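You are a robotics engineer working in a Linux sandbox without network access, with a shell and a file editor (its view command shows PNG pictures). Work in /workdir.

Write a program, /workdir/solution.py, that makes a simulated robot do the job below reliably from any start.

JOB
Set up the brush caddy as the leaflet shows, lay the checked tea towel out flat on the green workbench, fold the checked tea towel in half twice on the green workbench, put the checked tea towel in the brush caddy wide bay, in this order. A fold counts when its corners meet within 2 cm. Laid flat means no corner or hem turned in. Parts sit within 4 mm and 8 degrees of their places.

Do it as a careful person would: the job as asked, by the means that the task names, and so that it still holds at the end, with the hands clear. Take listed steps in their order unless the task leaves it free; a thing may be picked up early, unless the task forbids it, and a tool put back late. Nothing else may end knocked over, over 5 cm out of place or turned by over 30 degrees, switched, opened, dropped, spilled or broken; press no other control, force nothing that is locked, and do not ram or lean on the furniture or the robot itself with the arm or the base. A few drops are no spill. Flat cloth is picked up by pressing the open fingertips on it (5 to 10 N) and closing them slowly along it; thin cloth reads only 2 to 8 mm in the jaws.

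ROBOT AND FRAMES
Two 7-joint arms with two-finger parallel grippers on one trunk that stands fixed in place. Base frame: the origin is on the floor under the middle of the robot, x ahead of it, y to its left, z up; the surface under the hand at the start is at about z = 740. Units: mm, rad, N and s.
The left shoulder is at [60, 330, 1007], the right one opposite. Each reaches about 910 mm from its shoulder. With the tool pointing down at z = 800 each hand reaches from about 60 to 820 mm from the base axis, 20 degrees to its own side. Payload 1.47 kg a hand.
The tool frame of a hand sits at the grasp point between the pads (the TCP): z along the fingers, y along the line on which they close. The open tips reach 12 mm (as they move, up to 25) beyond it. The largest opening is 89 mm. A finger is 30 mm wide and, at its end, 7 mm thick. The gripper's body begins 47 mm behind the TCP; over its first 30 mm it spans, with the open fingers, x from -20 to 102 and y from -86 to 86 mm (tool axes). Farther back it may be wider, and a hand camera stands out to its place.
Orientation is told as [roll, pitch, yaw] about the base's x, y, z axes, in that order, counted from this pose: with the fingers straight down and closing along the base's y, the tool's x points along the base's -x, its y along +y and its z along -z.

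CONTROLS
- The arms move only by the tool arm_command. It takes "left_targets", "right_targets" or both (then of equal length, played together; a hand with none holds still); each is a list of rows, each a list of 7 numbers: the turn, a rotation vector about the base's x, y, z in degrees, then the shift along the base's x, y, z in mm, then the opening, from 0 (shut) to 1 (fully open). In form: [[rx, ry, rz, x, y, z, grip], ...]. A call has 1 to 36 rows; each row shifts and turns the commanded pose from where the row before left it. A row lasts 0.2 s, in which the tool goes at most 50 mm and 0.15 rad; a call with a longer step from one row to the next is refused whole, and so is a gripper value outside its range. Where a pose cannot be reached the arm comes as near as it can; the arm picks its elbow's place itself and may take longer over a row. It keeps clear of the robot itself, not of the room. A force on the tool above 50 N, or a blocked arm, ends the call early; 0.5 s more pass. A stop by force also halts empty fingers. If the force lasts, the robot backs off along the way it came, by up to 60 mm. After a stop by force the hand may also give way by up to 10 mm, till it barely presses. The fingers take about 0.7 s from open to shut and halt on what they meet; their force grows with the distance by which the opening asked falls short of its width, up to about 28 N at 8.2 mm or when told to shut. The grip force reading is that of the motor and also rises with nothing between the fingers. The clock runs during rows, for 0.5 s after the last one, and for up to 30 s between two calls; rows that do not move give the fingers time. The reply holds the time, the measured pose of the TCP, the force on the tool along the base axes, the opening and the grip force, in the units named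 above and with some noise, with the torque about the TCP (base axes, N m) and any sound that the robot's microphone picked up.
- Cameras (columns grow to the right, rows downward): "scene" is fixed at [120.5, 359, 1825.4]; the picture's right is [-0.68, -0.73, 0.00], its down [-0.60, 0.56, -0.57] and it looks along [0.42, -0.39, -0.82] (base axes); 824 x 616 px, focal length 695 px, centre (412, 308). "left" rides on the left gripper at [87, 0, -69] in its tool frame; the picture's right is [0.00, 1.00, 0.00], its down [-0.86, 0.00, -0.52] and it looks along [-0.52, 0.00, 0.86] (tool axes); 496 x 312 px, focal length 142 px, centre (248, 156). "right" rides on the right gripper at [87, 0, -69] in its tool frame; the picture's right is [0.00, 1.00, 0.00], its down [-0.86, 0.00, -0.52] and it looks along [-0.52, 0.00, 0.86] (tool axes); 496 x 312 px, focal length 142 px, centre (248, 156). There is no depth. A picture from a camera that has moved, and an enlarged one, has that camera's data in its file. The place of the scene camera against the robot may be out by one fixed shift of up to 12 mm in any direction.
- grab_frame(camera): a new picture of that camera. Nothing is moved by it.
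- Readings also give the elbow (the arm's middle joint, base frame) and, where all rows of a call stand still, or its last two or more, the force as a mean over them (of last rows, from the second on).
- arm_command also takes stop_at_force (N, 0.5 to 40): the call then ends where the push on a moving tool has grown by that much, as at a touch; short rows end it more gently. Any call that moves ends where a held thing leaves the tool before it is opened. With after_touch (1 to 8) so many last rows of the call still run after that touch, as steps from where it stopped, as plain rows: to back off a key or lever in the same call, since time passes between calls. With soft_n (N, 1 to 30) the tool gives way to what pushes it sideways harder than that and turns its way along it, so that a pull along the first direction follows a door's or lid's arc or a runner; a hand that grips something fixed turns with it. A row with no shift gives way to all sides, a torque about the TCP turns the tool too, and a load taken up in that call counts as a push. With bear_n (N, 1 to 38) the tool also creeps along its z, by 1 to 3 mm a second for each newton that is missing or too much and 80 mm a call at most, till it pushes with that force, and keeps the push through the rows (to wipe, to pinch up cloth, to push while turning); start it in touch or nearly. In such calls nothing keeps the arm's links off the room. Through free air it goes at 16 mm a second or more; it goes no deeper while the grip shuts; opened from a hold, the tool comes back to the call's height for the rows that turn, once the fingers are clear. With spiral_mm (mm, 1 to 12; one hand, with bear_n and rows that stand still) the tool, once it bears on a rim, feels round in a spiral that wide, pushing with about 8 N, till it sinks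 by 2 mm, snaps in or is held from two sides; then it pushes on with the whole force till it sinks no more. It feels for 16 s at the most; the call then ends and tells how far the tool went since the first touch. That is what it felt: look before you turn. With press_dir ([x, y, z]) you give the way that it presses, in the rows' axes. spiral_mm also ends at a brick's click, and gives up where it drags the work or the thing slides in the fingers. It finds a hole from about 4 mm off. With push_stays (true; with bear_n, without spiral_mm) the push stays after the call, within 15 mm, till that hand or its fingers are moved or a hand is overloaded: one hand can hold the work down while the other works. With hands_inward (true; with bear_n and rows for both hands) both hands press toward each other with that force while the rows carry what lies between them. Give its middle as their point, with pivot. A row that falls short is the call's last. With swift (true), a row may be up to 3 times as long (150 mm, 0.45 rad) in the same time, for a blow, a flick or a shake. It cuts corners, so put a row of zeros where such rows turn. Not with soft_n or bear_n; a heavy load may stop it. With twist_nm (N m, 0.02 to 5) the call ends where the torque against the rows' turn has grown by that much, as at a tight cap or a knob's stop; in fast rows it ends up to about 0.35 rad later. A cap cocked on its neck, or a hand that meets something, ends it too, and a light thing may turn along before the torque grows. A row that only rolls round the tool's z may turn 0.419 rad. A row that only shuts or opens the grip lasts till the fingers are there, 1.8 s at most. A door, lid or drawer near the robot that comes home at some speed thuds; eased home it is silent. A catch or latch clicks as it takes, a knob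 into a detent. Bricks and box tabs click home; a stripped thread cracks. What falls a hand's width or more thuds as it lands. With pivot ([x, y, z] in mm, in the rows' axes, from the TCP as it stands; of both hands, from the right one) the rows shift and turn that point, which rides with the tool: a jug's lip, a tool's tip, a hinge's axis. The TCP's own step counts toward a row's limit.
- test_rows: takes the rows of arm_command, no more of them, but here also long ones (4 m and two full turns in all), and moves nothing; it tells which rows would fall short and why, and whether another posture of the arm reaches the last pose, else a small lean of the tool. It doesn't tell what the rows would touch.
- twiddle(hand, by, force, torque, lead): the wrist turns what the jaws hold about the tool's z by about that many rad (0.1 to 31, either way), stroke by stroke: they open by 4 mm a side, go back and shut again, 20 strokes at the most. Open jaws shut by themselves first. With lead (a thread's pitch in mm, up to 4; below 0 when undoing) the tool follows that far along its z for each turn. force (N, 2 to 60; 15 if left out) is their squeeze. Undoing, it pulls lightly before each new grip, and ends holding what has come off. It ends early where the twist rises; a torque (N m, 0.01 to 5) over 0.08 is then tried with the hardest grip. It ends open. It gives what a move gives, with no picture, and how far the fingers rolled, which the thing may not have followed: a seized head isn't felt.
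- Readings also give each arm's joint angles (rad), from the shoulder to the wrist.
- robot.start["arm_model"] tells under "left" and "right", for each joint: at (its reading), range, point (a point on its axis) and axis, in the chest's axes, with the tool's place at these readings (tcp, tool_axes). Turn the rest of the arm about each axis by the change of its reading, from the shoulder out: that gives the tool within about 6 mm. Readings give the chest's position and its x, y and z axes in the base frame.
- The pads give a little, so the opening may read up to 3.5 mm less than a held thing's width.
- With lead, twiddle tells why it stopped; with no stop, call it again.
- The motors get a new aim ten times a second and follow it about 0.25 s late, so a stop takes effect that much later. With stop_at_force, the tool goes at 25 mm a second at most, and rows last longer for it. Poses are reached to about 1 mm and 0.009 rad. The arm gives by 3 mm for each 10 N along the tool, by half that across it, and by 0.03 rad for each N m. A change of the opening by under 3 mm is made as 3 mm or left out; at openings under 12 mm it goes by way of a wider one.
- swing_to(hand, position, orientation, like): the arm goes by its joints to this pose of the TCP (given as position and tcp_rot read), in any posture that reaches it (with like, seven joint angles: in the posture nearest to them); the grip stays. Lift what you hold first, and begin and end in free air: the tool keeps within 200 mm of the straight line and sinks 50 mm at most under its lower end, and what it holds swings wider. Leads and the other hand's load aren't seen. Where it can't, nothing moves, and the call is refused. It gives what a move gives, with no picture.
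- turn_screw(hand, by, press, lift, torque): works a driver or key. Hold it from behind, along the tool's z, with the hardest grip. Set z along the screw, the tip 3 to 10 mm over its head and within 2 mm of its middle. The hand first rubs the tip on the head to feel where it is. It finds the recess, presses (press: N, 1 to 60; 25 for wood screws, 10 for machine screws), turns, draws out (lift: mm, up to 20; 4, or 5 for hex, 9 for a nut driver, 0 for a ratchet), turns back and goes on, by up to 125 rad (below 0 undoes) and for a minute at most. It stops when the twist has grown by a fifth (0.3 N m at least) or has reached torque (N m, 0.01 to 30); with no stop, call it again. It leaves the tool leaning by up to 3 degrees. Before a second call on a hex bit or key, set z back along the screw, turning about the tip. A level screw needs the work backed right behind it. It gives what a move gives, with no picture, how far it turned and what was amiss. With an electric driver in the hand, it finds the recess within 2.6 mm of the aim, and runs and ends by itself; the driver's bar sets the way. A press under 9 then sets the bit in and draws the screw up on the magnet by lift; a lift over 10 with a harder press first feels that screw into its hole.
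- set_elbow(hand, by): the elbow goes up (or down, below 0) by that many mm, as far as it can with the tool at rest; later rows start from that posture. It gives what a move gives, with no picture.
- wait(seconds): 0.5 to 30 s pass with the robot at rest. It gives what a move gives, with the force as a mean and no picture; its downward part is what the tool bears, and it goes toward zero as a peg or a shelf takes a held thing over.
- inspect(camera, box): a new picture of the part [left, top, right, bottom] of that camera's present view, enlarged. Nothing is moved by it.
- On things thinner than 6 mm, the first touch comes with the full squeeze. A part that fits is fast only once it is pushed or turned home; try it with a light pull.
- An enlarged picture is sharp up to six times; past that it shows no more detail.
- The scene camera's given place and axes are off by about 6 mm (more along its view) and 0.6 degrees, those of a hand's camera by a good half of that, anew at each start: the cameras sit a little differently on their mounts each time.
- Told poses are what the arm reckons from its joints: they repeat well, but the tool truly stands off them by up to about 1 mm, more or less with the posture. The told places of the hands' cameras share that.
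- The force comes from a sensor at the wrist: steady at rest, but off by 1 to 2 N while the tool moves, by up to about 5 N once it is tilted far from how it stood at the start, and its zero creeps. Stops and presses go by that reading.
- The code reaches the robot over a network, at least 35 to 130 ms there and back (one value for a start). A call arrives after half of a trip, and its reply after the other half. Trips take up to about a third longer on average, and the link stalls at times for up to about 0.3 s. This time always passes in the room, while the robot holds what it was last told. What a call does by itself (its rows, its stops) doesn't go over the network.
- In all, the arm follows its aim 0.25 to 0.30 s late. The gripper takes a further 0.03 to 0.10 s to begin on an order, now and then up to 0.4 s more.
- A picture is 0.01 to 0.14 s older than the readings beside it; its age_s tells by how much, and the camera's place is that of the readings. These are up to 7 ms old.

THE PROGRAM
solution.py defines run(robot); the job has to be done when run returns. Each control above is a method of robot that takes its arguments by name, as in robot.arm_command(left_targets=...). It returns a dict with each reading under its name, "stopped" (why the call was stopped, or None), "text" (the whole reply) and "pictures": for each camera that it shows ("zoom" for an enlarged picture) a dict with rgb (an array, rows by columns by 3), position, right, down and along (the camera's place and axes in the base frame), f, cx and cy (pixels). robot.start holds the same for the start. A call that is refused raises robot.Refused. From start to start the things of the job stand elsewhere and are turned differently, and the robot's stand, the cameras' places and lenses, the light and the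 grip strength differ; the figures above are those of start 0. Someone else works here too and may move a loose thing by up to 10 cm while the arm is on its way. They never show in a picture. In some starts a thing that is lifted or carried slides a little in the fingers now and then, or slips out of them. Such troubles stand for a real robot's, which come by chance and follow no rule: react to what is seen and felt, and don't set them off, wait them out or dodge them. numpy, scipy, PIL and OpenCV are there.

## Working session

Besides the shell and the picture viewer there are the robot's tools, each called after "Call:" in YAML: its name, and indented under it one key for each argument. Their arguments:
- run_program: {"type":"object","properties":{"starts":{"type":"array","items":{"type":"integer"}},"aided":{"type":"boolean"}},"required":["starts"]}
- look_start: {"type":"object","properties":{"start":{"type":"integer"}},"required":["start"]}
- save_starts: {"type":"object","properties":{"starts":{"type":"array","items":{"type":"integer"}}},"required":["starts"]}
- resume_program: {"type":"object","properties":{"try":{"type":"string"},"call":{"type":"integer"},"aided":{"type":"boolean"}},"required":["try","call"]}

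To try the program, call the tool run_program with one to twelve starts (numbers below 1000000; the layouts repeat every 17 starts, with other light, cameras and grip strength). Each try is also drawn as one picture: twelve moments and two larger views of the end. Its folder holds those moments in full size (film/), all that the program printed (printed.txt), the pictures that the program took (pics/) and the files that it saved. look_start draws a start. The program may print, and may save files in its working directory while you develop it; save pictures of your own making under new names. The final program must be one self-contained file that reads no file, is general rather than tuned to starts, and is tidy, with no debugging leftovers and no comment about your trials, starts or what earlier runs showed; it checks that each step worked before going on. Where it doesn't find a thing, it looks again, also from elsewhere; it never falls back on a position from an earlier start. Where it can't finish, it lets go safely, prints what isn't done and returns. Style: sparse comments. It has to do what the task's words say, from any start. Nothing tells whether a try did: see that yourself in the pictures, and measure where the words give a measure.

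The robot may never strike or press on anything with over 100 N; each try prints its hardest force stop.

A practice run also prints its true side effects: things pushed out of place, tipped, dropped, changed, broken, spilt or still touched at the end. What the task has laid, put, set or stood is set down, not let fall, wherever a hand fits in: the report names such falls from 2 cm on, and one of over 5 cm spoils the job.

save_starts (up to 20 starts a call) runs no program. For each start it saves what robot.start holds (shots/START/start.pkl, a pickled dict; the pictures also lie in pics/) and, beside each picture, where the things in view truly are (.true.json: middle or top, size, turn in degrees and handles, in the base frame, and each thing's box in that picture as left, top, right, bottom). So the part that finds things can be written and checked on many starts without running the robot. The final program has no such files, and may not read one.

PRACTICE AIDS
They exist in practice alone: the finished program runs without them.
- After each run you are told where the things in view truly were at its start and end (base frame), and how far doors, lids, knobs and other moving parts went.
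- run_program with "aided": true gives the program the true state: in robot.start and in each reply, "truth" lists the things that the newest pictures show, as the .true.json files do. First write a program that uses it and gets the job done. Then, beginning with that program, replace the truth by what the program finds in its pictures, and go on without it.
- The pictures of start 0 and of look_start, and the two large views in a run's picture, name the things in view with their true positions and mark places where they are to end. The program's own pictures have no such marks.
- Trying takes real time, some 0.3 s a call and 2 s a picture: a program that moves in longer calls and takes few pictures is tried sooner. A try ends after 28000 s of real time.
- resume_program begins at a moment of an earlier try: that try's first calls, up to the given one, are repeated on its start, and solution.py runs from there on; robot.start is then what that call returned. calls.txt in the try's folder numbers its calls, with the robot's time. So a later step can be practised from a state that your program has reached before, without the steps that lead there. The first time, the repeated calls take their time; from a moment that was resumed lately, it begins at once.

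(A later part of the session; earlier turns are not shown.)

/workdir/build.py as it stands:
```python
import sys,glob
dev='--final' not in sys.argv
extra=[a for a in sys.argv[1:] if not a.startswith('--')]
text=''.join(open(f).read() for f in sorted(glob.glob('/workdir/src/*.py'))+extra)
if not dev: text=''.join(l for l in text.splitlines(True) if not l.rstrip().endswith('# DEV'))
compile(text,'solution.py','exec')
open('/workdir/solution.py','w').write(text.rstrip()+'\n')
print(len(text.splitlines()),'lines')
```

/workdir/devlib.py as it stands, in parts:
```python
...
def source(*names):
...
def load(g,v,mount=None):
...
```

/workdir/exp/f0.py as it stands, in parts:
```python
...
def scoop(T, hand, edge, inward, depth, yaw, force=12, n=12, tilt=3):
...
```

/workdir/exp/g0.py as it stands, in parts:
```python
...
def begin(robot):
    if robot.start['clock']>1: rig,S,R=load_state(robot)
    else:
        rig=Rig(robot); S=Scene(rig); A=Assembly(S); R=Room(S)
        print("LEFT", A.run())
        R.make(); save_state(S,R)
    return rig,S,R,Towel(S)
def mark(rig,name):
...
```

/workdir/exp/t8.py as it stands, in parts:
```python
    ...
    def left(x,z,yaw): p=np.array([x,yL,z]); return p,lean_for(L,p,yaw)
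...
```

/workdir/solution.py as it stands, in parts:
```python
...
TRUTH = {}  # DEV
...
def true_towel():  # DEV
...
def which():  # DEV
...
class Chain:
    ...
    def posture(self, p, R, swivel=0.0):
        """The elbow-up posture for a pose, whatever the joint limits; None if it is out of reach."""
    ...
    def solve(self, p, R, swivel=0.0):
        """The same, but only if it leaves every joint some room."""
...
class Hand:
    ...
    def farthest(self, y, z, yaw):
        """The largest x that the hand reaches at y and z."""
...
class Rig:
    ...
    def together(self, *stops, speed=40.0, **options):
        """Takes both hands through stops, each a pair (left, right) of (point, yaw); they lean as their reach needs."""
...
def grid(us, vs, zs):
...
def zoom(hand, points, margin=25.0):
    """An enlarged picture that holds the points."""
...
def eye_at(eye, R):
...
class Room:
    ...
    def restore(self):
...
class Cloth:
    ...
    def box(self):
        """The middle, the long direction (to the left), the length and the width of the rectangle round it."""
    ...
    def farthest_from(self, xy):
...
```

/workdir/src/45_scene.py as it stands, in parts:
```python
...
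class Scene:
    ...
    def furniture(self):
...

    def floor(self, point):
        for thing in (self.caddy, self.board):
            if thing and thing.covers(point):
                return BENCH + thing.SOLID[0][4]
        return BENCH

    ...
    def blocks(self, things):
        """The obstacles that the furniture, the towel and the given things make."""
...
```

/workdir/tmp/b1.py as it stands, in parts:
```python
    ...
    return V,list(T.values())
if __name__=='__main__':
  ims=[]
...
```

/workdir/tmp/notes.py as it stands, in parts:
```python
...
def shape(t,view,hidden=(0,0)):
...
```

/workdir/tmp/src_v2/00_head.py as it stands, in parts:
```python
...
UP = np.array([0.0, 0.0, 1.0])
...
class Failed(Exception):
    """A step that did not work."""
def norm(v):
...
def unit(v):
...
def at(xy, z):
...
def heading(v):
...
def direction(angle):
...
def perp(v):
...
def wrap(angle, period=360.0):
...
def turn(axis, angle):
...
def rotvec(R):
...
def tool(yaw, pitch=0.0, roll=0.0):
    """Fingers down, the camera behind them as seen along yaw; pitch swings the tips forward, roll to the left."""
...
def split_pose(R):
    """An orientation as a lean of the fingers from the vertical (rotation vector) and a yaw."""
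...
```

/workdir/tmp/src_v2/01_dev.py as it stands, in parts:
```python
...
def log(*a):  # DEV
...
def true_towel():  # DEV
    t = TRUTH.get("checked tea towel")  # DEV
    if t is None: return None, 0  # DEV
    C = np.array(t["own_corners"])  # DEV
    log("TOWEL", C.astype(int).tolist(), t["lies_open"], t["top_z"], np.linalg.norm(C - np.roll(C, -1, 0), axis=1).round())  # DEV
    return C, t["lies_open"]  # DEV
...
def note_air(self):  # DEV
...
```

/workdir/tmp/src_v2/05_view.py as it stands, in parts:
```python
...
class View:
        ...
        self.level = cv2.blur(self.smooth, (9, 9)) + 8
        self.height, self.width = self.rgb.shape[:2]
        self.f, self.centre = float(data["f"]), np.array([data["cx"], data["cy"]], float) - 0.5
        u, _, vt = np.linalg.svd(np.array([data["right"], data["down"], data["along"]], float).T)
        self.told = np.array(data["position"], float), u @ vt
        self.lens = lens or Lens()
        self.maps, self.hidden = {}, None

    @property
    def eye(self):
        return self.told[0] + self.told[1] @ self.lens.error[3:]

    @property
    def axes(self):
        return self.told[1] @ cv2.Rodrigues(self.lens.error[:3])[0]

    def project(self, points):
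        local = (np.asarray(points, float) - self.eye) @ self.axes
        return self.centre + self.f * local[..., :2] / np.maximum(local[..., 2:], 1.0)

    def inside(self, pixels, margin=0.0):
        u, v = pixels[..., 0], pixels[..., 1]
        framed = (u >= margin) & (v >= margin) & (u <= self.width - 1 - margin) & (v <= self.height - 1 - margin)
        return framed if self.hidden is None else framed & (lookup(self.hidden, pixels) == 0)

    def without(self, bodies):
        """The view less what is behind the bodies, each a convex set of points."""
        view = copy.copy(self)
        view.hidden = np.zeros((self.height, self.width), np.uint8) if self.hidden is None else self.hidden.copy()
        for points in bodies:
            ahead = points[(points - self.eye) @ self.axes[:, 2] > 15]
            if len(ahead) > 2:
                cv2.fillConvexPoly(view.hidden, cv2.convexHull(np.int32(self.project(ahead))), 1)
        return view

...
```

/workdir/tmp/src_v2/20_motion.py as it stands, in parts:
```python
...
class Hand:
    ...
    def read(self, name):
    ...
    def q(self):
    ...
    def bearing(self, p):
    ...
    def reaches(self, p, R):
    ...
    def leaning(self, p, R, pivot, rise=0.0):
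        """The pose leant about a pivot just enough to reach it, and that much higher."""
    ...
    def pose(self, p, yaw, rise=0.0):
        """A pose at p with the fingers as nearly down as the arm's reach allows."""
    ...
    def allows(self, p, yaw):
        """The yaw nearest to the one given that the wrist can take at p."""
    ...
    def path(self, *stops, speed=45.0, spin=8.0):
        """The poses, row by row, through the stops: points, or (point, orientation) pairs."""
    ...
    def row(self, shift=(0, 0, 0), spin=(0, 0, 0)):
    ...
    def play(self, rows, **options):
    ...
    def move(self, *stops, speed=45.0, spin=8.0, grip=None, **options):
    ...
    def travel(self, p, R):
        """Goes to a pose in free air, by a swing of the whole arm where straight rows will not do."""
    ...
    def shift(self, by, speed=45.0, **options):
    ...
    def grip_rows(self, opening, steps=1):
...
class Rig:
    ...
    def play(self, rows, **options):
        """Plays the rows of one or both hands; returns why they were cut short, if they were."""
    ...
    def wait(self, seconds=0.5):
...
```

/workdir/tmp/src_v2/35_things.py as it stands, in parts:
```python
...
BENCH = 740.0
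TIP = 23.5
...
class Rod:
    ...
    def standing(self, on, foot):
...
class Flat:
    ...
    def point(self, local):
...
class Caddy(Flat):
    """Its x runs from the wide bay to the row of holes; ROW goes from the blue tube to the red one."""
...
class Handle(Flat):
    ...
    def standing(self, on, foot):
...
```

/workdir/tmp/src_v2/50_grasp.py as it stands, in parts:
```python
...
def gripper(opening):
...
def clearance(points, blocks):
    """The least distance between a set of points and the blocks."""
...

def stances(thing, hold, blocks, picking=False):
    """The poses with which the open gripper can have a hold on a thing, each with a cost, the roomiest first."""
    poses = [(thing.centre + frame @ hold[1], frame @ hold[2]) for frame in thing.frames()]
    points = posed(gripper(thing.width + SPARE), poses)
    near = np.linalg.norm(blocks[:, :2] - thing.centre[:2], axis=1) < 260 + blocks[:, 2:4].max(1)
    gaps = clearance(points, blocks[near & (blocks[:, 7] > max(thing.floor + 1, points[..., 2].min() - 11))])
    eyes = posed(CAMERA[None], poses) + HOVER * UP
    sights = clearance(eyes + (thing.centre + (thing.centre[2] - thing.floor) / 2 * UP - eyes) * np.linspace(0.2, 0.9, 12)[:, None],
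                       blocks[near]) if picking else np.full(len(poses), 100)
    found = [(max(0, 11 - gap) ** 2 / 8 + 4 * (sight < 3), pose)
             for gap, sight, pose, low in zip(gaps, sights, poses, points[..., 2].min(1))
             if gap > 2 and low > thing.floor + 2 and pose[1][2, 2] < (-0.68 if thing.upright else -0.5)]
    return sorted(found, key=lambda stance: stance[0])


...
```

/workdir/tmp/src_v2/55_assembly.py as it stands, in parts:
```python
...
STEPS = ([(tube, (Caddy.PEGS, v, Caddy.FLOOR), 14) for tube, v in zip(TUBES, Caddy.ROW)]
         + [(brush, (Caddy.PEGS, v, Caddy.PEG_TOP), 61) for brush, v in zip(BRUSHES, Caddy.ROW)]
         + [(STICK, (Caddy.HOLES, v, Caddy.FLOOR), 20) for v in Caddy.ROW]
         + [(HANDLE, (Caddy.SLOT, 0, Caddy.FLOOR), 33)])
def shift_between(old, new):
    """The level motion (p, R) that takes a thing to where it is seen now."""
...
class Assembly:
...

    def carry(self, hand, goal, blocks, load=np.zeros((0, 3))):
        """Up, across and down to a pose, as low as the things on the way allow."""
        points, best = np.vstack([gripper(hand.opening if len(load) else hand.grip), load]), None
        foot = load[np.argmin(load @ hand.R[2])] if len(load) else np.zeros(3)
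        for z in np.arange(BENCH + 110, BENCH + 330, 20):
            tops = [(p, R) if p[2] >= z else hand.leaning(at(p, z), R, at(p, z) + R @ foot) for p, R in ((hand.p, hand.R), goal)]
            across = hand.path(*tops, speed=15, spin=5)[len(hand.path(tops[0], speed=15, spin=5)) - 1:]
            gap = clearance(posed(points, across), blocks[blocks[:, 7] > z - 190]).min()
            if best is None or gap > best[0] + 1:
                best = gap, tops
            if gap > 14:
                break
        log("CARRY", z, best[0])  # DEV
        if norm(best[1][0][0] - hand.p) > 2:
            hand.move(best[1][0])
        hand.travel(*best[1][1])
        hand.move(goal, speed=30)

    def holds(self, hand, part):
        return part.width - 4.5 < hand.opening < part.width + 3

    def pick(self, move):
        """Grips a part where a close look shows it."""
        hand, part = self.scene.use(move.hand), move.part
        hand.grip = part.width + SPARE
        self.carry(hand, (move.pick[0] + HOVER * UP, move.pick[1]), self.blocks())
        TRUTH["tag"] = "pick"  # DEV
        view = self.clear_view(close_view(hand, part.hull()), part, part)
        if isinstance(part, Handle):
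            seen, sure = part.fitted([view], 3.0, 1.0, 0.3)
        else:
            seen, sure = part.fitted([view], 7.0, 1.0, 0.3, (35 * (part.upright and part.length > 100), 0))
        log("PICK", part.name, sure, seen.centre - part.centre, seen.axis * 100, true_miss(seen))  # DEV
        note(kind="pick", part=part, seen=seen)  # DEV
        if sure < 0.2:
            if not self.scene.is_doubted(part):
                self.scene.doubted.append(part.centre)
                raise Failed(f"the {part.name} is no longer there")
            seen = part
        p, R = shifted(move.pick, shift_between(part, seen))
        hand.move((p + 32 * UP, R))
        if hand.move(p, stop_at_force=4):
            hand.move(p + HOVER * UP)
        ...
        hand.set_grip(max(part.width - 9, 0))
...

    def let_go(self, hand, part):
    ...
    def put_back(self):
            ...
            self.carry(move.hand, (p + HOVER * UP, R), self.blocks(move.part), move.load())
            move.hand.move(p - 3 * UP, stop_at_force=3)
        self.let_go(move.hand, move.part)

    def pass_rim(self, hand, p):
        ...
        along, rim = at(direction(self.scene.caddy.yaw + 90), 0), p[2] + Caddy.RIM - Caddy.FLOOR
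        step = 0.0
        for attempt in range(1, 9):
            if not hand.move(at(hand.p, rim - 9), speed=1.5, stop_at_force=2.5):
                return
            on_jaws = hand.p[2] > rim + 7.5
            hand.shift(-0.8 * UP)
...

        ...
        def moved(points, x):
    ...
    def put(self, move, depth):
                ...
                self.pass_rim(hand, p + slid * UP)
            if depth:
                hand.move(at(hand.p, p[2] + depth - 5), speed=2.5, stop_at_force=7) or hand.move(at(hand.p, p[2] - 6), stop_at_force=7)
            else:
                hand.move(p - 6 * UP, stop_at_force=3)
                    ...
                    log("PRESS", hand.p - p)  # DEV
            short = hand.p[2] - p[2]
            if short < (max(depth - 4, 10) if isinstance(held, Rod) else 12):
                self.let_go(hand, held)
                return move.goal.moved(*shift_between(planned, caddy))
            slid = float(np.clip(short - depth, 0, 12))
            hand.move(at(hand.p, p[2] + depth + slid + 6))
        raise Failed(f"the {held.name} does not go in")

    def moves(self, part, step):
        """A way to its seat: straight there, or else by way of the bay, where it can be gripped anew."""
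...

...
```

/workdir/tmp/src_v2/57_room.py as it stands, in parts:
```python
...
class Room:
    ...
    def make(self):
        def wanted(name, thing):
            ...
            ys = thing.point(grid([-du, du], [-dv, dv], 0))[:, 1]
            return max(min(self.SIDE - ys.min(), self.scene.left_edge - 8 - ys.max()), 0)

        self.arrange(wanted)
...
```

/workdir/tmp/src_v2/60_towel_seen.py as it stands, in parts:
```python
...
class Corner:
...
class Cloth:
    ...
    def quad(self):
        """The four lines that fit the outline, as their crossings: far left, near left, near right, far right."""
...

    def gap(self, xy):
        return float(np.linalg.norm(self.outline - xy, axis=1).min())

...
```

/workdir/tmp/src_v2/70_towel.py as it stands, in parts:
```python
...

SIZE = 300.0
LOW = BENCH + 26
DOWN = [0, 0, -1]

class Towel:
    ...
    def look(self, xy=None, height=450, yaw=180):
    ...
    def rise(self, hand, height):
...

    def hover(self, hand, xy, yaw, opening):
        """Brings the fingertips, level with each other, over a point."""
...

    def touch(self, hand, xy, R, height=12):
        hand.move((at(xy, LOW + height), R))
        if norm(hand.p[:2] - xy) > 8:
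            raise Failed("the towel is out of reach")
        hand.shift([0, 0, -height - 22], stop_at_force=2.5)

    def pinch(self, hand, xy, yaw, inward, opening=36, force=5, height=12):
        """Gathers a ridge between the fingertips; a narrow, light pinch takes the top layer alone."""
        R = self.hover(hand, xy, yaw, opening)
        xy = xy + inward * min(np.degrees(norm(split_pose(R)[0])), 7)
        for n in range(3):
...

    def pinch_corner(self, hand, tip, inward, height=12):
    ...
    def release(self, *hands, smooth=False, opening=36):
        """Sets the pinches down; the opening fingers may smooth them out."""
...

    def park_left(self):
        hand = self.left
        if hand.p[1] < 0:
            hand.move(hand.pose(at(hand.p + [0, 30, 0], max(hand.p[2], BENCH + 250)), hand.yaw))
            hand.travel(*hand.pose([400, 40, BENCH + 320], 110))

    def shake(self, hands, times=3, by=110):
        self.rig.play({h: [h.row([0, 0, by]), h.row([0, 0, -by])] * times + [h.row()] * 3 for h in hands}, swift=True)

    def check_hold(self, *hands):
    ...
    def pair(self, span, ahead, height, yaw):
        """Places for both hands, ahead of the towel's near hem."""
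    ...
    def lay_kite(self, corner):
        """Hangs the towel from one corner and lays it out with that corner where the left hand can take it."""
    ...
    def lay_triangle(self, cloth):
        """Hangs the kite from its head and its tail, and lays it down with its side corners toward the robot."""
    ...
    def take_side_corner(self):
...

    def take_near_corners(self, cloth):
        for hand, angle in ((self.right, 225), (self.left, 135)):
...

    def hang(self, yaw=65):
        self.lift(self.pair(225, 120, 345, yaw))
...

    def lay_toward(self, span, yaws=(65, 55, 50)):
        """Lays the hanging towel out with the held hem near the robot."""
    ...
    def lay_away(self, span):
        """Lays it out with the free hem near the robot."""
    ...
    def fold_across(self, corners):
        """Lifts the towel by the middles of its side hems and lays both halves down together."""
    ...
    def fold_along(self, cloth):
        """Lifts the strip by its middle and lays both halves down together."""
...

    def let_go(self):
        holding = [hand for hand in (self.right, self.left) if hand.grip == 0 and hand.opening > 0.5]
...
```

```bash
cd /workdir; python3 - <<'E'
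p='src/55_assembly.py'; s=open(p).read()
a=s.index('    def carry(self, hand, goal, blocks'); b=s.index('    def holds(self, hand, part):')
carry=s[a:b]; s=s[:a]+s[b:]
s=s.replace('self.carry(','carry(')
carry=''.join(l[4:] if l.startswith('    ') else l for l in carry.splitlines(True)).replace('def carry(self, ','def carry(')
g=open('src/50_grasp.py').read()
g=g.replace('def stances(thing, hold',carry+'\ndef stances(thing, hold'); open('src/50_grasp.py','w').write(g)

old=s[s.index('        step = 0.0\n        for attempt in range(1, 9):'):s.index('            on_jaws = hand.p[2]')]
new='''        step, free = 0.0, hand.moment
        for attempt in range(1, 11):
            for depth in (3, 6, 9):
                landed = hand.move(at(hand.p, rim - depth), speed=1.5, stop_at_force=2.5) or norm(hand.moment - free) > 0.1
                log("MOMENT", depth, (hand.moment - free) * 100)  # DEV
                if landed:
                    break
            else:
                return
'''
s=s.replace(old,new)
old=s[s.index('            short = hand.p[2] - p[2]\n'):s.index('            slid = float(np.clip')]
new='''            short = hand.p[2] - p[2]
            if short < (max(depth - 4, 10) if isinstance(held, Rod) else 6):
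                self.let_go(hand, held)
                return move.goal.moved(*shift_between(planned, caddy))
            if isinstance(held, Handle) and short < 20:
                hand.move(at(hand.p, p[2] + depth + 20), speed=15)
                break
'''
s=s.replace(old,new)
old='''            move.hand.move(p - 3 * UP, stop_at_force=3)
'''
new='''            move.hand.move(p - 3 * UP, stop_at_force=8 if isinstance(move.part, Handle) else 3)
'''
assert old in s; s=s.replace(old,new)
old='''    def moves(self, part, step):'''
new='''    def is_home(self, hand, handle):
        """Presses on the handle's top, near each end, and feels whether it is down on the floor."""
        hand.grip = 0
        for _ in range(2):
            proud = []
            for u in (32, -32):
                p = handle.point([u, 0, 90 + TIP])
                R = tool(handle.yaw + 180 * (abs(wrap(handle.yaw - hand.yaw)) > 90))
                p, R = hand.leaning(p, R, p - TIP * UP, 70)
                carry(hand, (p + 25 * UP, R), self.blocks())
                hand.move(p - 6 * UP, stop_at_force=6)
                proud.append(hand.p[2] - p[2])
                hand.move(p + 70 * UP)
            log("PROUD", np.array(proud))  # DEV
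            if max(proud) < 4.5:
                return True
        return False

    def moves(self, part, step):'''
s=s.replace(old,new)
old='''            if depth:
                self.done.append(step)
'''
new='''            if isinstance(rest, Handle) and not self.is_home(move.hand, rest):
                raise Failed("the handle does not sit right")
            if depth:
                self.done.append(step)
'''
assert old in s; s=s.replace(old,new)
open(p,'w').write(s)

p='src/45_scene.py'; s=open(p).read()
old='''    def floor(self, point):'''
new='''    def obstacles(self):
        """The blocks of the furniture, with the caddy set up."""
        return np.array([b for thing in self.furniture() + [part.standing(self.caddy, foot) for part, foot, _ in STEPS]
                         for b in thing.blocks()])

    def floor(self, point):'''
s=s.replace(old,new); open(p,'w').write(s)

p='src/57_room.py'; s=open(p).read()
old='''            return max(min(self.SIDE - ys.min(), self.scene.left_edge - 8 - ys.max()), 0)
'''
new='''            return max(min(self.SIDE + 50 * (name == "caddy") - ys.min(), self.scene.left_edge - 8 - ys.max()), 0)
'''
assert old in s; s=s.replace(old,new); open(p,'w').write(s)
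E
sed -n '/^def carry/,/^def stances/p' src/50_grasp.py; sed -n '/def pass_rim/,/def foot_error/p' src/55_assembly.py; cat src/10_kin.py | sed -n 1,62p
```

```text
def carry(hand, goal, blocks, load=np.zeros((0, 3))):
    """Up, across and down to a pose, as low as the things on the way allow."""
    points, best = np.vstack([gripper(hand.opening if len(load) else hand.grip), load]), None
    foot = load[np.argmin(load @ hand.R[2])] if len(load) else np.zeros(3)
    for z in np.arange(BENCH + 110, BENCH + 330, 20):
        tops = [(p, R) if p[2] >= z else hand.leaning(at(p, z), R, at(p, z) + R @ foot) for p, R in ((hand.p, hand.R), goal)]
        across = hand.path(*tops, speed=15, spin=5)[len(hand.path(tops[0], speed=15, spin=5)) - 1:]
        gap = clearance(posed(points, across), blocks[blocks[:, 7] > z - 190]).min()
        if best is None or gap > best[0] + 1:
            best = gap, tops
        if gap > 14:
            break
    log("CARRY", z, best[0])  # DEV
    if norm(best[1][0][0] - hand.p) > 2:
        hand.move(best[1][0])
    hand.travel(*best[1][1])
    hand.move(goal, speed=30)


def stances(thing, hold, blocks, picking=False):
    def pass_rim(self, hand, p):
        """Eases the handle past the rim; where an end lands on it, tries again a little toward the other end."""
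        along, rim = at(direction(self.scene.caddy.yaw + 90), 0), p[2] + Caddy.RIM - Caddy.FLOOR
        step, free = 0.0, hand.moment
        for attempt in range(1, 11):
            for depth in (3, 6, 9):
                landed = hand.move(at(hand.p, rim - depth), speed=1.5, stop_at_force=2.5) or norm(hand.moment - free) > 0.1
                log("MOMENT", depth, (hand.moment - free) * 100)  # DEV
                if landed:
                    break
            else:
                return
            on_jaws = hand.p[2] > rim + 7.5
            hand.shift(-0.8 * UP)
            pressed = hand.moment
            hand.shift(4 * UP)
            lever = np.cross(UP, pressed - hand.moment) @ along
            log("RIM", hand.p - p, pressed - hand.moment, lever)  # DEV
            if on_jaws:
                hand.shift(np.cross(UP, along) * 1.5 * attempt * (-1) ** attempt)
            else:
                step = -np.sign(lever) * (0.8 if lever * step > 0 else 1.4)
                hand.shift(step * along)

    def foot_error(self, hand, rod, view):
# ---------------------------------------------------------------- kinematics

JOINT_ROOM = np.array([0.2, 0.2, 0.2, 0.62, 0.3, 0.2, 0.2])


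class Chain:
    """Forward and inverse kinematics of one arm, in the base frame."""

    def __init__(self, start, side):
        model = start["arm_model"][side]
        axes, origin = np.array(start["chest axes"]).T, np.array(start["chest position"])
        self.zero = np.array(model["at"])
        self.low, self.high = np.array(model["range"]).T
        self.points = np.array(model["point"]) @ axes.T + origin
        self.axes = np.array([unit(a) for a in model["axis"]]) @ axes.T
        self.tcp = axes @ np.array(model["tcp"]) + origin
        self.frame = axes @ np.array(model["tool_axes"]).T
        self.shoulder = self.points[0]
        self.sign = np.sign(self.axes[0][2])

    def forward(self, q):
        R, t = np.eye(3), np.zeros(3)
        points, axes = np.zeros((7, 3)), np.zeros((7, 3))
        for i in range(7):
            points[i], axes[i] = R @ self.points[i] + t, R @ self.axes[i]
            step = cv2.Rodrigues(axes[i] * (q[i] - self.zero[i]))[0]
            R, t = step @ R, step @ (t - points[i]) + points[i]
        return R @ self.tcp + t, R @ self.frame, points, axes

    def track(self, q, p, R, rounds=40, swivel=0.0):
        """Joint angles near q for a pose, with the elbow kept up; None if it is out of reach."""
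        q = np.array(q, float)
        for n in range(rounds):
            now, frame, points, axes = self.forward(q)
            error = np.r_[(p - now) / 300, cv2.Rodrigues(R @ frame.T)[0].ravel()]
            if n > 2 and norm(error) < 0.003:
                return q
            J = np.vstack([np.cross(axes, now - points).T / 300, axes.T])
            inverse = J.T @ np.linalg.inv(J @ J.T + 1e-3 * np.eye(6))
            step = inverse @ error
            if n < 6:
                step -= (np.eye(7) - inverse @ J)[:, 2] * 0.4 * (q[2] - swivel)
            q += step * min(1.0, 0.4 / max(np.abs(step).max(), 1e-9))
        return None

    def posture(self, p, R, swivel=0.0):
        """The elbow-up posture for a pose, whatever the joint limits; None if it is out of reach."""
        q = np.array([self.sign * np.radians(heading(p - self.shoulder)), 0.0, 0, 1.7, 0, 1.2, 0])
        q[6] -= self.sign * np.radians(wrap(split_pose(R)[1] - split_pose(self.forward(q)[1])[1]))
        q = self.track(q, p, R, 60, swivel)
        if q is not None:
            q[[4, 6]] = wrap(q[[4, 6]], 2 * np.pi)
        return q

    def solve(self, p, R, swivel=0.0):
        """The same, but only if it leaves every joint some room."""
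        q = self.posture(np.asarray(p, float), R, swivel)
        if q is None or np.any(q < self.low + JOINT_ROOM) or np.any(q > self.high - np.minimum(JOINT_ROOM, 0.3)):
            return None
        return q
```

```bash
cd /workdir; python3 - <<'E'
p='src/70_towel.py'; s=open(p).read()
old=s[s.index('    def hover(self, hand, xy, yaw, opening):'):s.index('    def touch(self, hand')]
new='''    def stance(self, hand, places, yaws, opening):
        """An orientation with the fingertips level with each other, in which the hand can work at the places."""
        blocks, points = self.scene.obstacles(), gripper(opening)
        for pitch in sorted(range(-45, 46, 3), key=abs):
            for yaw in yaws:
                R = tool(hand.allows(places[0], yaw), pitch)
                if all(clearance(at(xy, LOW) + points @ R.T, blocks) > 5 and hand.reaches(at(xy, LOW - 8), R)
                       and hand.reaches(at(xy, LOW + 40), R) for xy in places):
                    return R
        raise Failed("the towel is out of reach")

    def hover(self, hand, xy, R, opening):
        self.rise(hand, 125)
        hand.grip = opening
        above = hand.leaning(at(xy, LOW + 100), R, at(xy, LOW + 100))
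        carry(hand, above, self.scene.obstacles())
        if hand is self.right and not -0.1 < hand.q[2] < 0.8:
            hand.swing(*above, 0.4)

'''
s=s.replace(old,new)
s=s.replace('''        R = self.hover(hand, xy, yaw, opening)
        xy = xy + inward''','''        R = self.stance(hand, [xy], [yaw], opening)
        self.hover(hand, xy, R, opening)
        xy = xy + inward''')
s=s.replace('''        hand.move((at(xy, LOW + height), R))
        if norm(hand.p[:2] - xy) > 8:
            raise Failed("the towel is out of reach")
''','''        if hand.move((at(xy, LOW + height), R)) or norm(hand.p[:2] - xy) > 8:
            raise Failed("the hand did not get to the towel")
''')
old=s[s.index('    def park_left(self):'):s.index('    def shake(self')]
new='''    def park_left(self):
        hand = self.left
        if hand.p[1] < 0:
            hand.move(hand.pose(at(hand.p, max(hand.p[2], BENCH + 250)), hand.yaw))
            hand.travel(*hand.pose([400, 40, BENCH + 320], 110))

'''
s=s.replace(old,new)
old=s[s.index('    def take_near_corners(self, cloth):'):s.index('    def hang(self')]
new='''    def take_corners(self, left, right):
        self.pinch_corner(self.right, right.tip, right.inward)
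        self.pinch_corner(self.left, left.tip, left.inward)

    def smooth(self, jobs):
        """Drags corners to their goals, each (tip, inward), and strokes them out: one finger holds, the other opens."""
        poses, rows = {}, {}
        for hand, (corner, (tip, inward)) in jobs.items():
            start, end = corner.tip + 36 * corner.inward, tip + 36 * inward
            swing = float(np.clip(wrap(heading(inward) - heading(corner.inward)), -40, 40))
            yaws = sorted((heading(corner.inward) + side for side in (-90, 90)), key=lambda yaw: abs(wrap(yaw - hand.bearing(start) + 180)))
            R = self.stance(hand, [start, end, end - 28 * inward], yaws, 56)
            goal = turn(UP, swing) @ R
            poses[hand] = start, R, end, goal if hand.reaches(at(end - 28 * inward, LOW), goal) else R
        for hand, (start, R, _, _) in poses.items():
            self.hover(hand, start, R, 0)
            self.touch(hand, start, R, 25)
        n = max(len(hand.path((at(end, hand.p[2]), R), speed=10, spin=5)) for hand, (_, _, end, R) in poses.items())
        for hand, (_, _, end, R) in poses.items():
            rows[hand] = [hand.row()] + [hand.row(at(end - hand.p[:2], 0) / n, np.degrees(rotvec(R @ hand.R.T)) / n)] * n
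            outward = -at(unit(R[:2, 1]), 0) * np.sign(R[:2, 1] @ jobs[hand][1][1])
            for hand.grip in np.linspace(0, 56, 8)[1:]:
                rows[hand].append(hand.row(4 * outward))
            rows[hand] += [hand.row()] * 2
        self.rig.play(rows, bear_n=4, press_dir=DOWN)
        self.rig.play({h: h.rows(h.p + 25 * UP, h.pose(h.p + 100 * UP, h.yaw)) for h in jobs})
        self.park_left()

    def smooth_hem(self, cloth, far):
        """Draws the far or the near hem out to the towel's full size."""
        corners, (ahead, aside) = cloth.four(), cloth.axes
        (left, right), others, out = ((corners[0], corners[3]), corners[1:3], ahead) if far else (corners[1:3], corners[::3], -ahead)
        depth = max(max(c.tip @ out for c in others) - 10 if False else np.mean([c.tip @ out for c in others]) + LENGTH + 4, left.tip @ out + 4, right.tip @ out + 4)
        middle = np.mean([c.tip @ aside for c in corners])
        goals = [depth * out + max(middle + WIDTH / 2 + 7, left.tip @ aside) * aside, depth * out + min(middle - WIDTH / 2 - 7, right.tip @ aside) * aside]
        goals = [np.array([np.clip(x, self.scene.front + 10, self.back - 15), y]) for x, y in goals]
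        log("SMOOTH", far, left.tip, goals[0], right.tip, goals[1], left.score, right.score)  # DEV
        self.smooth({self.right: (right, (goals[1], unit(aside - out))), self.left: (left, (goals[0], unit(-aside - out)))})

    def flap(self, corner):
        """Lifts a corner that is turned under, so that it falls open, and lays it back."""
        hand, inward = self.right, corner.inward
        xy = corner.tip + 34 * inward
        R = self.stance(hand, [xy, xy - 30 * inward], [heading(inward) + 90, heading(inward) - 90], 36)
        self.pinch(hand, xy, split_pose(R)[1], inward)
        lean = turn(at(-perp(inward), 0), -30) @ hand.R
        hand.move(at(xy + 20 * inward, LOW + 70), at(xy - 25 * inward, LOW + 85), speed=25)
        self.shake([hand], 2, 25)
        hand.move(at(xy - 15 * inward, LOW + 55), at(xy + 35 * inward, LOW + 4), speed=20)
        self.release(hand, smooth=True)

'''
s=s.replace(old,new)
s=s.replace("SIZE = 300.0\n","SIZE = 300.0\nWIDTH, LENGTH = 300.0, 312.0\n")
old=s[s.index('    def let_go(self):'):]
new='''    def scoop(self, hand, edge, inward, depth=70):
        """Gathers all layers from an edge: the outer finger sweeps in while the inner one stands on the cloth."""
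        opening = depth + 6
        xy = edge + inward * (opening / 2 - 6)
        R = turn(at(perp(inward), 0), -3) @ tool(heading(inward) - 90 + 180 * self.flipped())
        self.hover(hand, xy, R, opening)
        self.touch(hand, xy, R, 20)
        rows = [hand.row()] * 2
        for hand.grip in np.linspace(opening, 14, 13)[1:]:
            rows.append(hand.row(at(inward, 0) * (opening - 14) / 24))
        hand.play(rows + hand.grip_rows(0) + [hand.row()] * 2, bear_n=12, press_dir=DOWN)
        log("SCOOP", hand.opening, hand.p)  # DEV

    def flipped(self):
        return direction(self.scene.caddy.yaw)[1] > 0

    def stow(self, cloth):
        """Carries the folded towel by its near edge and lays it in the wide bay."""
        hand, caddy = self.right, self.scene.caddy
        corners = cloth.quad()
        inward = unit(perp(corners[2] - corners[1]))
        self.scoop(hand, (corners[1] + corners[2]) / 2, inward)
        bay, away = caddy.point([Caddy.BAY, 0, 0])[:2], direction(caddy.yaw + 90 + 180 * self.flipped())
        R, floor = tool(caddy.yaw), BENCH + Caddy.FLOOR + TIP
        hand.move(at(hand.p, BENCH + 200), hand.leaning(at(hand.p, BENCH + 330), hand.R, hand.p), speed=25)
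        self.check_hold(hand)
        hand.move(hand.leaning(at(bay + 60 * away, BENCH + 330), R, at(bay, BENCH + 330)), (at(bay + 72 * away, floor + 150), R), speed=20)
        self.rig.wait(1.5)
        self.check_hold(hand)
        note_air(self)  # DEV
        hand.move(at(bay + 72 * away, floor + 125), at(bay + 55 * away, floor + 90), at(bay - 8 * away, floor + 26), at(bay - 18 * away, floor + 14), speed=15)
        hand.shift([0, 0, -25], stop_at_force=2.5)
        rows = [hand.row()]
        for hand.grip in np.linspace(14, 60, 7)[1:]:
            rows.append(hand.row(at(-away, 0) * 3.8))
        hand.play(rows + [hand.row()], bear_n=4, press_dir=DOWN)
        hand.move(hand.p + 30 * UP, hand.p + 220 * UP, speed=30)

'''+old
s=s.replace(old,new); open(p,'w').write(s)

p='src/60_towel_seen.py'; s=open(p).read()
old='''    def gap(self, xy):'''
new='''    @property
    def axes(self):
        """The directions of the weave: the one that is nearest to ahead, and the one to its left."""
        slope = (np.gradient(self.grey, axis=0) + 1j * np.gradient(self.grey, axis=1))[ndimage.binary_erosion(self.mask, iterations=4)]
        ahead = direction(np.degrees(np.angle((slope ** 4 / (np.abs(slope) ** 2 + 1e-9)).sum())) / 4)
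        return ahead, perp(ahead)

    def four(self):
        """The likeliest corners of a towel that lies open: far left, near left, near right, far right."""
        corners = []
        for angle in heading(self.axes[0]) + np.array([45, 135, 225, 315]):
            way = direction(angle)
            tip, inward = self.point(way)
            near = [c for c in self.corners if c.score > -0.5 and (tip - c.tip) @ way < 35 and c.inward @ way < -0.5
                    and unit(c.tip - self.centre) @ way > 0.9]
            corners.append(near[0] if near else Corner(tip, [inward] * 2, -1.0))
        return corners

    def gap(self, xy):'''
s=s.replace(old,new); open(p,'w').write(s)
E
cat > tmp/four.py <<'E'
import sys; sys.path.insert(0,'.')
from devlib import *
import json
g=source()
class P(g['Plan']):
    def __init__(s,f):
        s.rgb=np.float32(cv2.imread(f.replace('json','png'))[...,::-1]); d=json.load(open(f)); s.origin=np.array(d['origin']); s.d=d
        s.xy=s.origin-np.stack(np.mgrid[:s.rgb.shape[0],:s.rgb.shape[1]],-1); s.seen=s.rgb.sum(-1)>0
def cloth(f):
    p=P(f); return g['Cloth'](p,p.seen&(p.xy[...,0]>p.xy[...,0].min()+12))
if __name__=='__main__':
  for f in sorted(glob.glob('runs/%s_start*/plan*.json'%sys.argv[1])):
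    d=json.load(open(f)); t=d['truth']
    if t and t['lies_open']>0.6:
        cl=cloth(f); C=np.array(t['own_corners'])[:,:2]; F=cl.four()
        print(f[9:-5].replace('start','').replace('/plan',':'),d['label'],t['lies_open'],'a%.2f'%(cl.area/93600),'th%.0f'%g['heading'](cl.axes[0]),' '.join('%.1f/%d'%(c.score,np.linalg.norm(C-c.tip,axis=1).min()) for c in F))
E
python3 tmp/four.py 048
```

```text
0:08 first 0.76 a0.81 th8 -0.0/2 0.3/46 -0.3/1 -1.0/16
1:05 first 0.71 a0.73 th9 0.1/56 -1.0/51 0.1/2 -1.0/43
1:06 away 0.71 a0.73 th-6 -1.0/74 -1.0/22 0.3/0 -1.0/29
1:07 away 0.77 a0.78 th-2 -1.0/39 0.4/5 0.1/1 0.2/29
10:04 first 0.7 a0.70 th1 0.4/0 -1.0/4 -0.4/18 -0.1/2
10:05 away 0.61 a0.63 th7 -0.0/28 0.4/3 0.0/39 -0.2/45
10:06 away 0.68 a0.69 th-5 0.3/3 0.2/25 -1.0/33 -1.0/29
10:07 away 0.62 a0.63 th-3 -0.1/63 0.3/1 -1.0/7 -1.0/27
10:08 away 0.78 a0.79 th-1 -1.0/14 0.1/1 -1.0/19 -0.3/40
12:04 first 0.64 a0.64 th7 -0.5/9 -1.0/4 -0.2/1 -1.0/2
12:06 away 0.72 a0.73 th-0 0.0/28 0.4/1 -0.2/0 -1.0/4
12:07 toward 0.89 a0.89 th-8 0.3/0 0.3/1 -1.0/15 0.4/0
13:04 first 0.75 a0.77 th-5 -1.0/7 -1.0/13 0.1/1 0.4/2
13:05 away 0.75 a0.76 th-12 -1.0/6 -1.0/15 0.4/1 -0.2/19
13:06 away 0.76 a0.78 th-12 -1.0/19 0.3/2 0.3/1 -1.0/9
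13:07 toward 0.93 a0.95 th0 -1.0/3 0.0/4 0.2/1 0.3/2
2:04 first 0.8 a0.81 th-6 0.3/0 -0.1/3 -0.3/1 0.4/3
2:05 toward 0.81 a0.82 th-3 0.4/1 0.2/0 -1.0/13 0.3/4
2:06 away 0.78 a0.80 th-0 -1.0/33 0.4/4 0.3/0 -1.0/35
2:07 toward 0.94 a0.95 th1 0.4/2 -0.0/2 0.3/2 -1.0/2
3:05 first 0.87 a0.87 th-15 0.4/1 -1.0/2 -1.0/51 0.4/4
3:06 away 0.8 a0.81 th5 -1.0/12 0.4/0 0.4/1 -0.4/69
3:07 toward 0.96 a0.97 th1 0.4/1 0.4/1 0.4/1 0.4/7
4:05 first 0.79 a0.80 th-0 -1.0/10 -1.0/2 0.3/14 0.3/4
4:06 away 0.76 a0.78 th-6 -1.0/43 -1.0/16 0.4/0 -1.0/30
4:07 away 0.78 a0.78 th-6 -1.0/27 -1.0/5 -1.0/2 -1.0/8
4:08 away 0.77 a0.79 th-7 -1.0/49 -1.0/21 0.4/0 -0.3/26
6:05 first 0.79 a0.90 th-3 0.3/126 -1.0/9 0.4/1 0.3/2
8:04 first 0.9 a0.91 th-1 -0.1/22 0.2/2 -1.0/6 0.4/0
8:05 away 0.82 a0.83 th-2 -1.0/34 0.4/6 0.3/0 -0.0/29
8:06 toward 0.93 a0.92 th1 0.3/5 0.3/4 0.3/0 0.3/2
```

```bash
cd /workdir; python3 - <<'E'
p='src/70_towel.py'; s=open(p).read()
s=s.replace("max(max(c.tip @ out for c in others) - 10 if False else np.mean([c.tip @ out for c in others]) + LENGTH + 4,","max(np.mean([c.tip @ out for c in others]) + LENGTH + 4,")
s=s.replace("        lean = turn(at(-perp(inward), 0), -30) @ hand.R\n","")
open(p,'w').write(s)
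E
cat > exp/g3.py <<'E'
def spread(T,until):
    last=None; rig=T.rig; ops=[]
    while rig.reply['clock']<until:
      try:
        cl=T.look(); share=cl.area/WIDTH/LENGTH
        if share>0.6:
            F=cl.four(); sc=[c.score for c in F]
            log("FOUR",share,np.array(sc),[int(norm(a.tip-b.tip)) for a,b in zip(F,F[1:]+F[:1])])
            if share>=0.965 and min(sc)>-0.05 or share>0.94 and min(sc)>-0.2 and len(ops)>=3: return cl
            bad=[c for c in F if c.score<-0.35]
            if len(ops)<2:
                far=len(ops)==0; ops.append('s'); mark(rig,'sfar' if far else 'snear'); T.smooth_hem(cl,far); continue
            if len(ops)<5 and not bad:
                far=len(ops)%2==0; ops.append('s'); mark(rig,'sfar' if far else 'snear'); T.smooth_hem(cl,far); continue
            if len(bad)==1 and 'f' not in ops and which()%2:
                ops+=['f']; mark(rig,'flap'); T.flap(bad[0]); continue
            if ops[-1]=='f' and len(ops)<5:
                ops.append('s'); k=int(np.argmin(sc)); mark(rig,'sfar' if k in (0,3) else 'snear'); T.smooth_hem(cl,k in (0,3)); continue
            near,far=min(sc[1],sc[2])-(norm(F[1].tip-F[2].tip)<270),min(sc[0],sc[3])-(norm(F[0].tip-F[3].tip)<270)
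            ops=[]; last='hang'
            if near>-0.35 and near>far-0.3:
                mark(rig,'toward'); T.take_corners(F[1],F[2]); T.lay_toward(T.hang()); continue
            if far>-0.35:
                mark(rig,'away'); T.take_corners(F[0],F[3]); T.lay_away(T.hang(110)); continue
        ops=[]
        head=cl.point(direction(100))[0]; tail=cl.farthest_from(head)
        if last=='kite' and norm(head-tail)>372:
            last='tri'; mark(rig,'tri'); T.lay_triangle(cl); T.take_side_corner(); mark(rig,'first'); T.lay_toward(T.hang())
            continue
        if last=='kite': c=Corner(cl.point(unit(tail-head))[0],[cl.point(unit(tail-head))[1]]*2,0)
        else:
            good=[c for c in cl.corners if c.score>-0.4] or cl.corners[:1]
            c=min(good,key=lambda c:c.tip[1])
        last='kite'; mark(rig,'kite'); T.lay_kite(c)
      except Failed as e:
        log("TROUBLE",e); last=None; T.let_go()
def close(T,xy,h=230):
    hand=T.right; hand.travel(*eye_at(at(xy,BENCH+h),tool(180,-13))); TRUTH['tag']='close'
    zoom(hand,at(xy,BENCH)+grid([-90,90],[-100,100],0),5); TRUTH['tag']=''; true_towel()
@guard
def run(robot):
    rig,S,R,T=begin(robot)
    until=rig.reply['clock']+420
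    cl=spread(T,until)
    if cl is None: return
    mark(rig,'fold1'); T.fold_across(np.array([c.tip for c in cl.four()])); cl=T.look()
    c=cl.box()[0]; close(T,c+[0,80]); close(T,c-[0,80])
    mark(rig,'fold2'); T.fold_along(cl); cl=T.look(); close(T,cl.centre)
    mark(rig,'restore'); R.restore(); T.park_left(); cl=T.look()
    mark(rig,'stow'); T.stow(cl); close(T,S.caddy.point([Caddy.BAY,0,0])[:2],330)
E
python3 build.py exp/g0.py exp/g3.py && python3 -c "import ast;ast.parse(open('solution.py').read())"; sed -n 1,80p mock.py; sed -n '/def lay_away/,/def fold_across/p' src/70_towel.py
```

```text
2221 lines
"""Replays the survey pictures of a run on a kinematic robot, to catch exceptions."""
import sys,os,pickle,re; sys.path.insert(0,'/workdir')
import devlib,numpy as np,cv2
from scipy.spatial.transform import Rotation
d=os.path.abspath(sys.argv[1]); n=int(d.split('start')[-1])%17
os.makedirs('/workdir/tmp/mock',exist_ok=True); os.chdir('/workdir/tmp/mock')
for f in os.listdir('.'): os.remove(f)
src=open('/workdir/solution.py').read()
if 'loose' in sys.argv:
    src=src.replace('if sure < 0.2:','if False:').replace('if share < 0.15:','if False:').replace('return sure > 0.15 and','return True or').replace('return part.width - 4.5 <','return True or 0 <')
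g={}; exec(compile(src,'solution.py','exec'),g)
class Robot:
    class Refused(Exception): pass
    def __init__(s):
        s.start=pickle.load(open(f'/workdir/shots/{n}/start.pkl','rb')); s.r=dict(s.start); s.V=devlib.views(d); s.k=0
        s.ch={h:g['Chain'](s.start,h) for h in('left','right')}
    def out(s,**k):
        s.r['text']=''; s.r['stopped']=None; return dict(s.r,**k)
    def set(s,h,p,R):
        q=s.ch[h].posture(p,R)
        if q is None: print('UNREACHABLE',h,p.round()); return False
        s.r[h+'_joint angles']=q; s.r[h+'_position']=p; s.r[h+'_tcp_rot']=Rotation.from_matrix(R@g['TOOL_DOWN']).as_euler('xyz'); return True
    def arm_command(s,**k):
        for h in('left','right'):
            rows=k.get(h+'_targets')
            if not rows: continue
            assert 1<=len(rows)<=36
            p=np.array(s.r[h+'_position'],float); R=Rotation.from_euler('xyz',s.r[h+'_tcp_rot']).as_matrix()@g['TOOL_DOWN']
            for r in rows:
                m=3 if k.get('swift') else 1
                assert np.linalg.norm(r[3:6])<=50*m and np.radians(np.linalg.norm(r[:3]))<=0.15*m and 0<=r[6]<=1,r
                p=p+r[3:6]; R=Rotation.from_rotvec(np.radians(r[:3])).as_matrix()@R
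            s.set(h,p,R); s.r[h+'_opening']=max(rows[-1][6]*88.8,2)
        s.r['clock']+=0.2*len(rows or k['left_targets'])+0.5
        return s.out()
    def swing_to(s,hand,position,orientation,like): s.set(hand,np.array(position),Rotation.from_euler('xyz',orientation).as_matrix()@g['TOOL_DOWN']); return s.out()
    def set_elbow(s,**k): return s.out()
    def wait(s,**k): return s.out()
    def pic(s,name):
        v=s.V[min(s.k,len(s.V)-1)]; s.k+=1
        return s.out(pictures={name:dict(v['data'],rgb=cv2.imread(v['file'])[...,::-1])},truth=v['truth'])
    def grab_frame(s,camera): return s.pic(camera)
    def inspect(s,camera,box): return s.pic('zoom')
g['run'](Robot())
    def lay_away(self, span):
        """Lays it out with the free hem near the robot."""
        room = min(self.left.farthest(self.home[1] - 18, BENCH + 35, 95), self.back - 50, self.home[0] + 300) - self.home[0]
        log("ROOM", room)  # DEV
        self.rig.together(self.pair(span, 0, 325, 70), self.pair(span, room - 10, max(325 - room, 45), 85), self.pair(span, room, 35, 85))
        self.release(self.right, self.left)
        self.park_left()

    def fold_across(self, corners):
```

```bash
cd /workdir; python3 - <<'E'
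p='src/70_towel.py'; s=open(p).read()
old=s[s.index('    def lay_away(self, span):'):s.index('    def fold_across')]
new='''    def lay_away(self, span):
        """Lays it out with the free hem near the robot."""
        start = max(self.scene.front + 15 - self.home[0], -35)
        end = min(self.left.farthest(self.home[1] - 18, BENCH + 30, 55), self.back - 45, self.home[0] + start + 325) - self.home[0]
        log("ROOM", start, end)  # DEV
        self.rig.together(self.pair(span, start, 325, 103), self.pair(span, end - 34, max(355 + start - end, 50), 120), self.pair(span, end, 32, 125))
        self.release(self.right, self.left, smooth=True)
        self.park_left()

'''
s=s.replace(old,new); open(p,'w').write(s)
E
python3 build.py exp/g0.py exp/g3.py
cat > mock2.py <<'E'
"""Runs the towel moves on a kinematic robot with saved plans."""
import sys,os,pickle; sys.path.insert(0,'/workdir'); sys.path.insert(0,'/workdir/tmp')
import numpy as np,cv2,json
from scipy.spatial.transform import Rotation
n=int(sys.argv[1]); D=f'/workdir/tmp/mock/x_start{n}'; os.makedirs(D,exist_ok=True); os.chdir(D)
for f in os.listdir('.'): os.remove(f)
g={}; exec(compile(open('/workdir/solution.py').read(),'solution.py','exec'),g)
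class Robot:
    class Refused(Exception): pass
    def __init__(s):
        s.start=pickle.load(open(f'/workdir/shots/{n%17}/start.pkl','rb')); s.r=dict(s.start)
        s.ch={h:g['Chain'](s.start,h) for h in('left','right')}
    def out(s,stopped=None,**k):
        s.r['text']=''; s.r['stopped']=stopped; return dict(s.r,**k)
    def set(s,h,p,R):
        q=s.ch[h].posture(p,R)
        if q is None: print('UNREACHABLE',h,p.round()); return False
        if s.ch[h].solve(p,R) is None: print('tight',h,p.round(),round(g['split_pose'](R)[1]),q.round(1))
        s.r[h+'_joint angles']=q; s.r[h+'_position']=p; s.r[h+'_tcp_rot']=Rotation.from_matrix(R@g['TOOL_DOWN']).as_euler('xyz'); return True
    def arm_command(s,**k):
        stopped=None
        for h in('left','right'):
            rows=k.get(h+'_targets')
            if not rows: continue
            assert 1<=len(rows)<=36
            p=np.array(s.r[h+'_position'],float); R=Rotation.from_euler('xyz',s.r[h+'_tcp_rot']).as_matrix()@g['TOOL_DOWN']
            for r in rows:
                m=3 if k.get('swift') else 1
                assert np.linalg.norm(r[3:6])<=50*m and np.radians(np.linalg.norm(r[:3]))<=0.15*m and 0<=r[6]<=1,r
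                p=p+r[3:6]; R=Rotation.from_rotvec(np.radians(r[:3])).as_matrix()@R
            if 'stop_at_force' in k:
                stopped='touch'; p[2]=max(p[2],766)
                if rows[0][4]<-5: p[1]+=50
            s.set(h,p,R); s.r[h+'_opening']=max(rows[-1][6]*88.8,2)
        s.r['clock']+=0.2*len(rows or k['left_targets'])+0.5
        return s.out(stopped)
    def swing_to(s,hand,position,orientation,like): s.set(hand,np.array(position),Rotation.from_euler('xyz',orientation).as_matrix()@g['TOOL_DOWN']); return s.out()
    def set_elbow(s,**k): return s.out()
    def wait(s,**k): return s.out()
g['note_air']=lambda s:None
class P(g['Plan']):
    def __init__(s,f):
        s.rgb=np.float32(cv2.imread(f.replace('json','png'))[...,::-1]); d=json.load(open(f)); s.origin=np.array(d['origin']); s.d=d
        s.xy=s.origin-np.stack(np.mgrid[:s.rgb.shape[0],:s.rgb.shape[1]],-1); s.seen=s.rgb.sum(-1)>0
def cloth(run,k):
    p=P(f'/workdir/runs/{run}_start{n}/plan{k:02d}.json'); return g['Cloth'](p,p.seen&(p.xy[...,0]>p.xy[...,0].min()+12))
robot=Robot(); rig,S,R=g['load_state'](robot); T=g['Towel'](S)
def step(name,f):
    t=robot.r['clock']
    try: f(); print(name,'ok %.0fs'%(robot.r['clock']-t))
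    except g['Failed'] as e: print(name,'Failed',e)
exec(open('/workdir/'+sys.argv[2]).read())
E
cat > tmp/m1.py <<'E'
ks={3:(5,7,9),2:(4,7,9),13:(4,7,9),8:(4,6,8)}[n]
a,b,c=[cloth('048',k) for k in ks]
step('park',T.park_left)
for cl in (a,b):
    step('sfar',lambda:T.smooth_hem(cl,True)); step('snear',lambda:T.smooth_hem(cl,False))
F=b.four()
for k in range(4): step('flap%d'%k,lambda:T.flap(F[k]))
step('toward',lambda:(T.take_corners(F[1],F[2]),T.lay_toward(T.hang())))
step('away',lambda:(T.take_corners(F[0],F[3]),T.lay_away(T.hang(110))))
step('fold1',lambda:T.fold_across(np.array([c.tip for c in F])))
S.caddy.xy[1]-=R.moved['caddy']
step('stow',lambda:T.stow(c))
E
for n in 3 2 13 8; do echo == $n; python3 mock2.py $n tmp/m1.py 2>&1 | tr '\n' ';' | cut -c1-900; echo; grep -E '^(SMOOTH|ROOM|SITE)' tmp/mock/x_start$n/log.txt; done
```

```text
2222 lines
== 3
park ok 0s;sfar Failed the towel is out of reach;snear Failed the towel is out of reach;sfar ok 21s;snear ok 18s;flap0 ok 19s;flap1 Failed the towel is out of reach;flap2 ok 19s;flap3 ok 17s;toward ok 36s;away Failed the towel is out of reach;fold1 ok 27s;stow ok 25s;

SITE [295.0, -245.0] 654.28
SMOOTH True [595.8, -306.3] [638.4, -313.7] [529.5, -594.2] [554.8, -616.4] 0.42 0.37
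SMOOTH False [296.7, -244.4] [298.5, -219.8] [284.5, -527.4] [217.0, -522.5] -1.0 -1.0
SMOOTH True [596.0, -239.9] [603.7, -231.3] [598.3, -537.2] [608.5, -545.3] 0.35 0.41
SMOOTH False [290.0, -249.1] [278.8, -236.2] [290.3, -536.9] [283.5, -550.2] 0.35 0.37
ROOM 340.0
== 2
park ok 0s;sfar Failed the towel is out of reach;snear ok 23s;sfar ok 22s;snear ok 18s;flap0 ok 19s;flap1 ok 22s;flap2 ok 16s;flap3 ok 17s;toward ok 35s;away Failed the towel is out of reach;fold1 ok 27s;stow ok 25s;

SITE [283.6, -245.0] 623.6
SMOOTH True [591.6, -288.7] [605.8, -262.9] [498.8, -544.5] [573.6, -575.2] 0.34 0.36
SMOOTH False [288.4, -246.5] [247.2, -225.9] [262.8, -522.5] [215.0, -538.2] -0.15 -0.33
SMOOTH True [579.1, -239.2] [587.5, -231.4] [578.4, -532.0] [595.1, -545.4] 0.36 -1.0
SMOOTH False [271.4, -259.9] [259.2, -239.4] [279.5, -538.3] [266.7, -553.3] -0.02 0.29
ROOM 325.0
== 13
park ok 0s;sfar ok 24s;snear ok 18s;sfar ok 18s;snear ok 18s;flap0 ok 19s;flap1 ok 22s;flap2 ok 17s;flap3 ok 17s;toward ok 35s;away Failed the towel is out of reach;fold1 ok 27s;stow ok 27s;

SITE [325.0, -245.0] 731.35
SMOOTH True [565.5, -279.6] [648.2, -274.6] [571.0, -574.3] [619.2, -587.2] -1.0 0.41
SMOOTH False [320.0, -253.8] [310.0, -239.2] [318.6, -545.2] [310.0, -551.9] -1.0 0.07
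SMOOTH True [594.0, -264.0] [633.1, -259.6] [605.3, -576.0] [634.0, -575.9] -1.0 0.31
SMOOTH False [311.7, -261.3] [310.0, -260.5] [323.4, -567.0] [310.0, -574.5] 0.0 0.2
ROOM 340.0
== 8
park ok 0s;sfar ok 23s;snear ok 18s;sfar ok 18s;snear ok 18s;flap0 ok 19s;flap1 ok 22s;flap2 ok 17s;flap3 ok 17s;toward ok 35s;away Failed the towel is out of reach;fold1 ok 27s;stow ok 25s;

SITE [295.0, -245.0] 695.97
SMOOTH True [543.1, -260.7] [607.2, -262.3] [568.9, -583.5] [599.5, -584.3] -0.14 0.37
SMOOTH False [279.5, -259.2] [262.0, -254.3] [295.7, -559.0] [262.0, -568.2] 0.24 -1.0
SMOOTH True [568.3, -238.0] [611.4, -237.4] [578.9, -557.1] [615.7, -556.6] 0.26 0.33
SMOOTH False [296.5, -249.2] [262.0, -247.0] [298.8, -561.9] [262.0, -562.4] 0.33 0.34
ROOM 340.0
```

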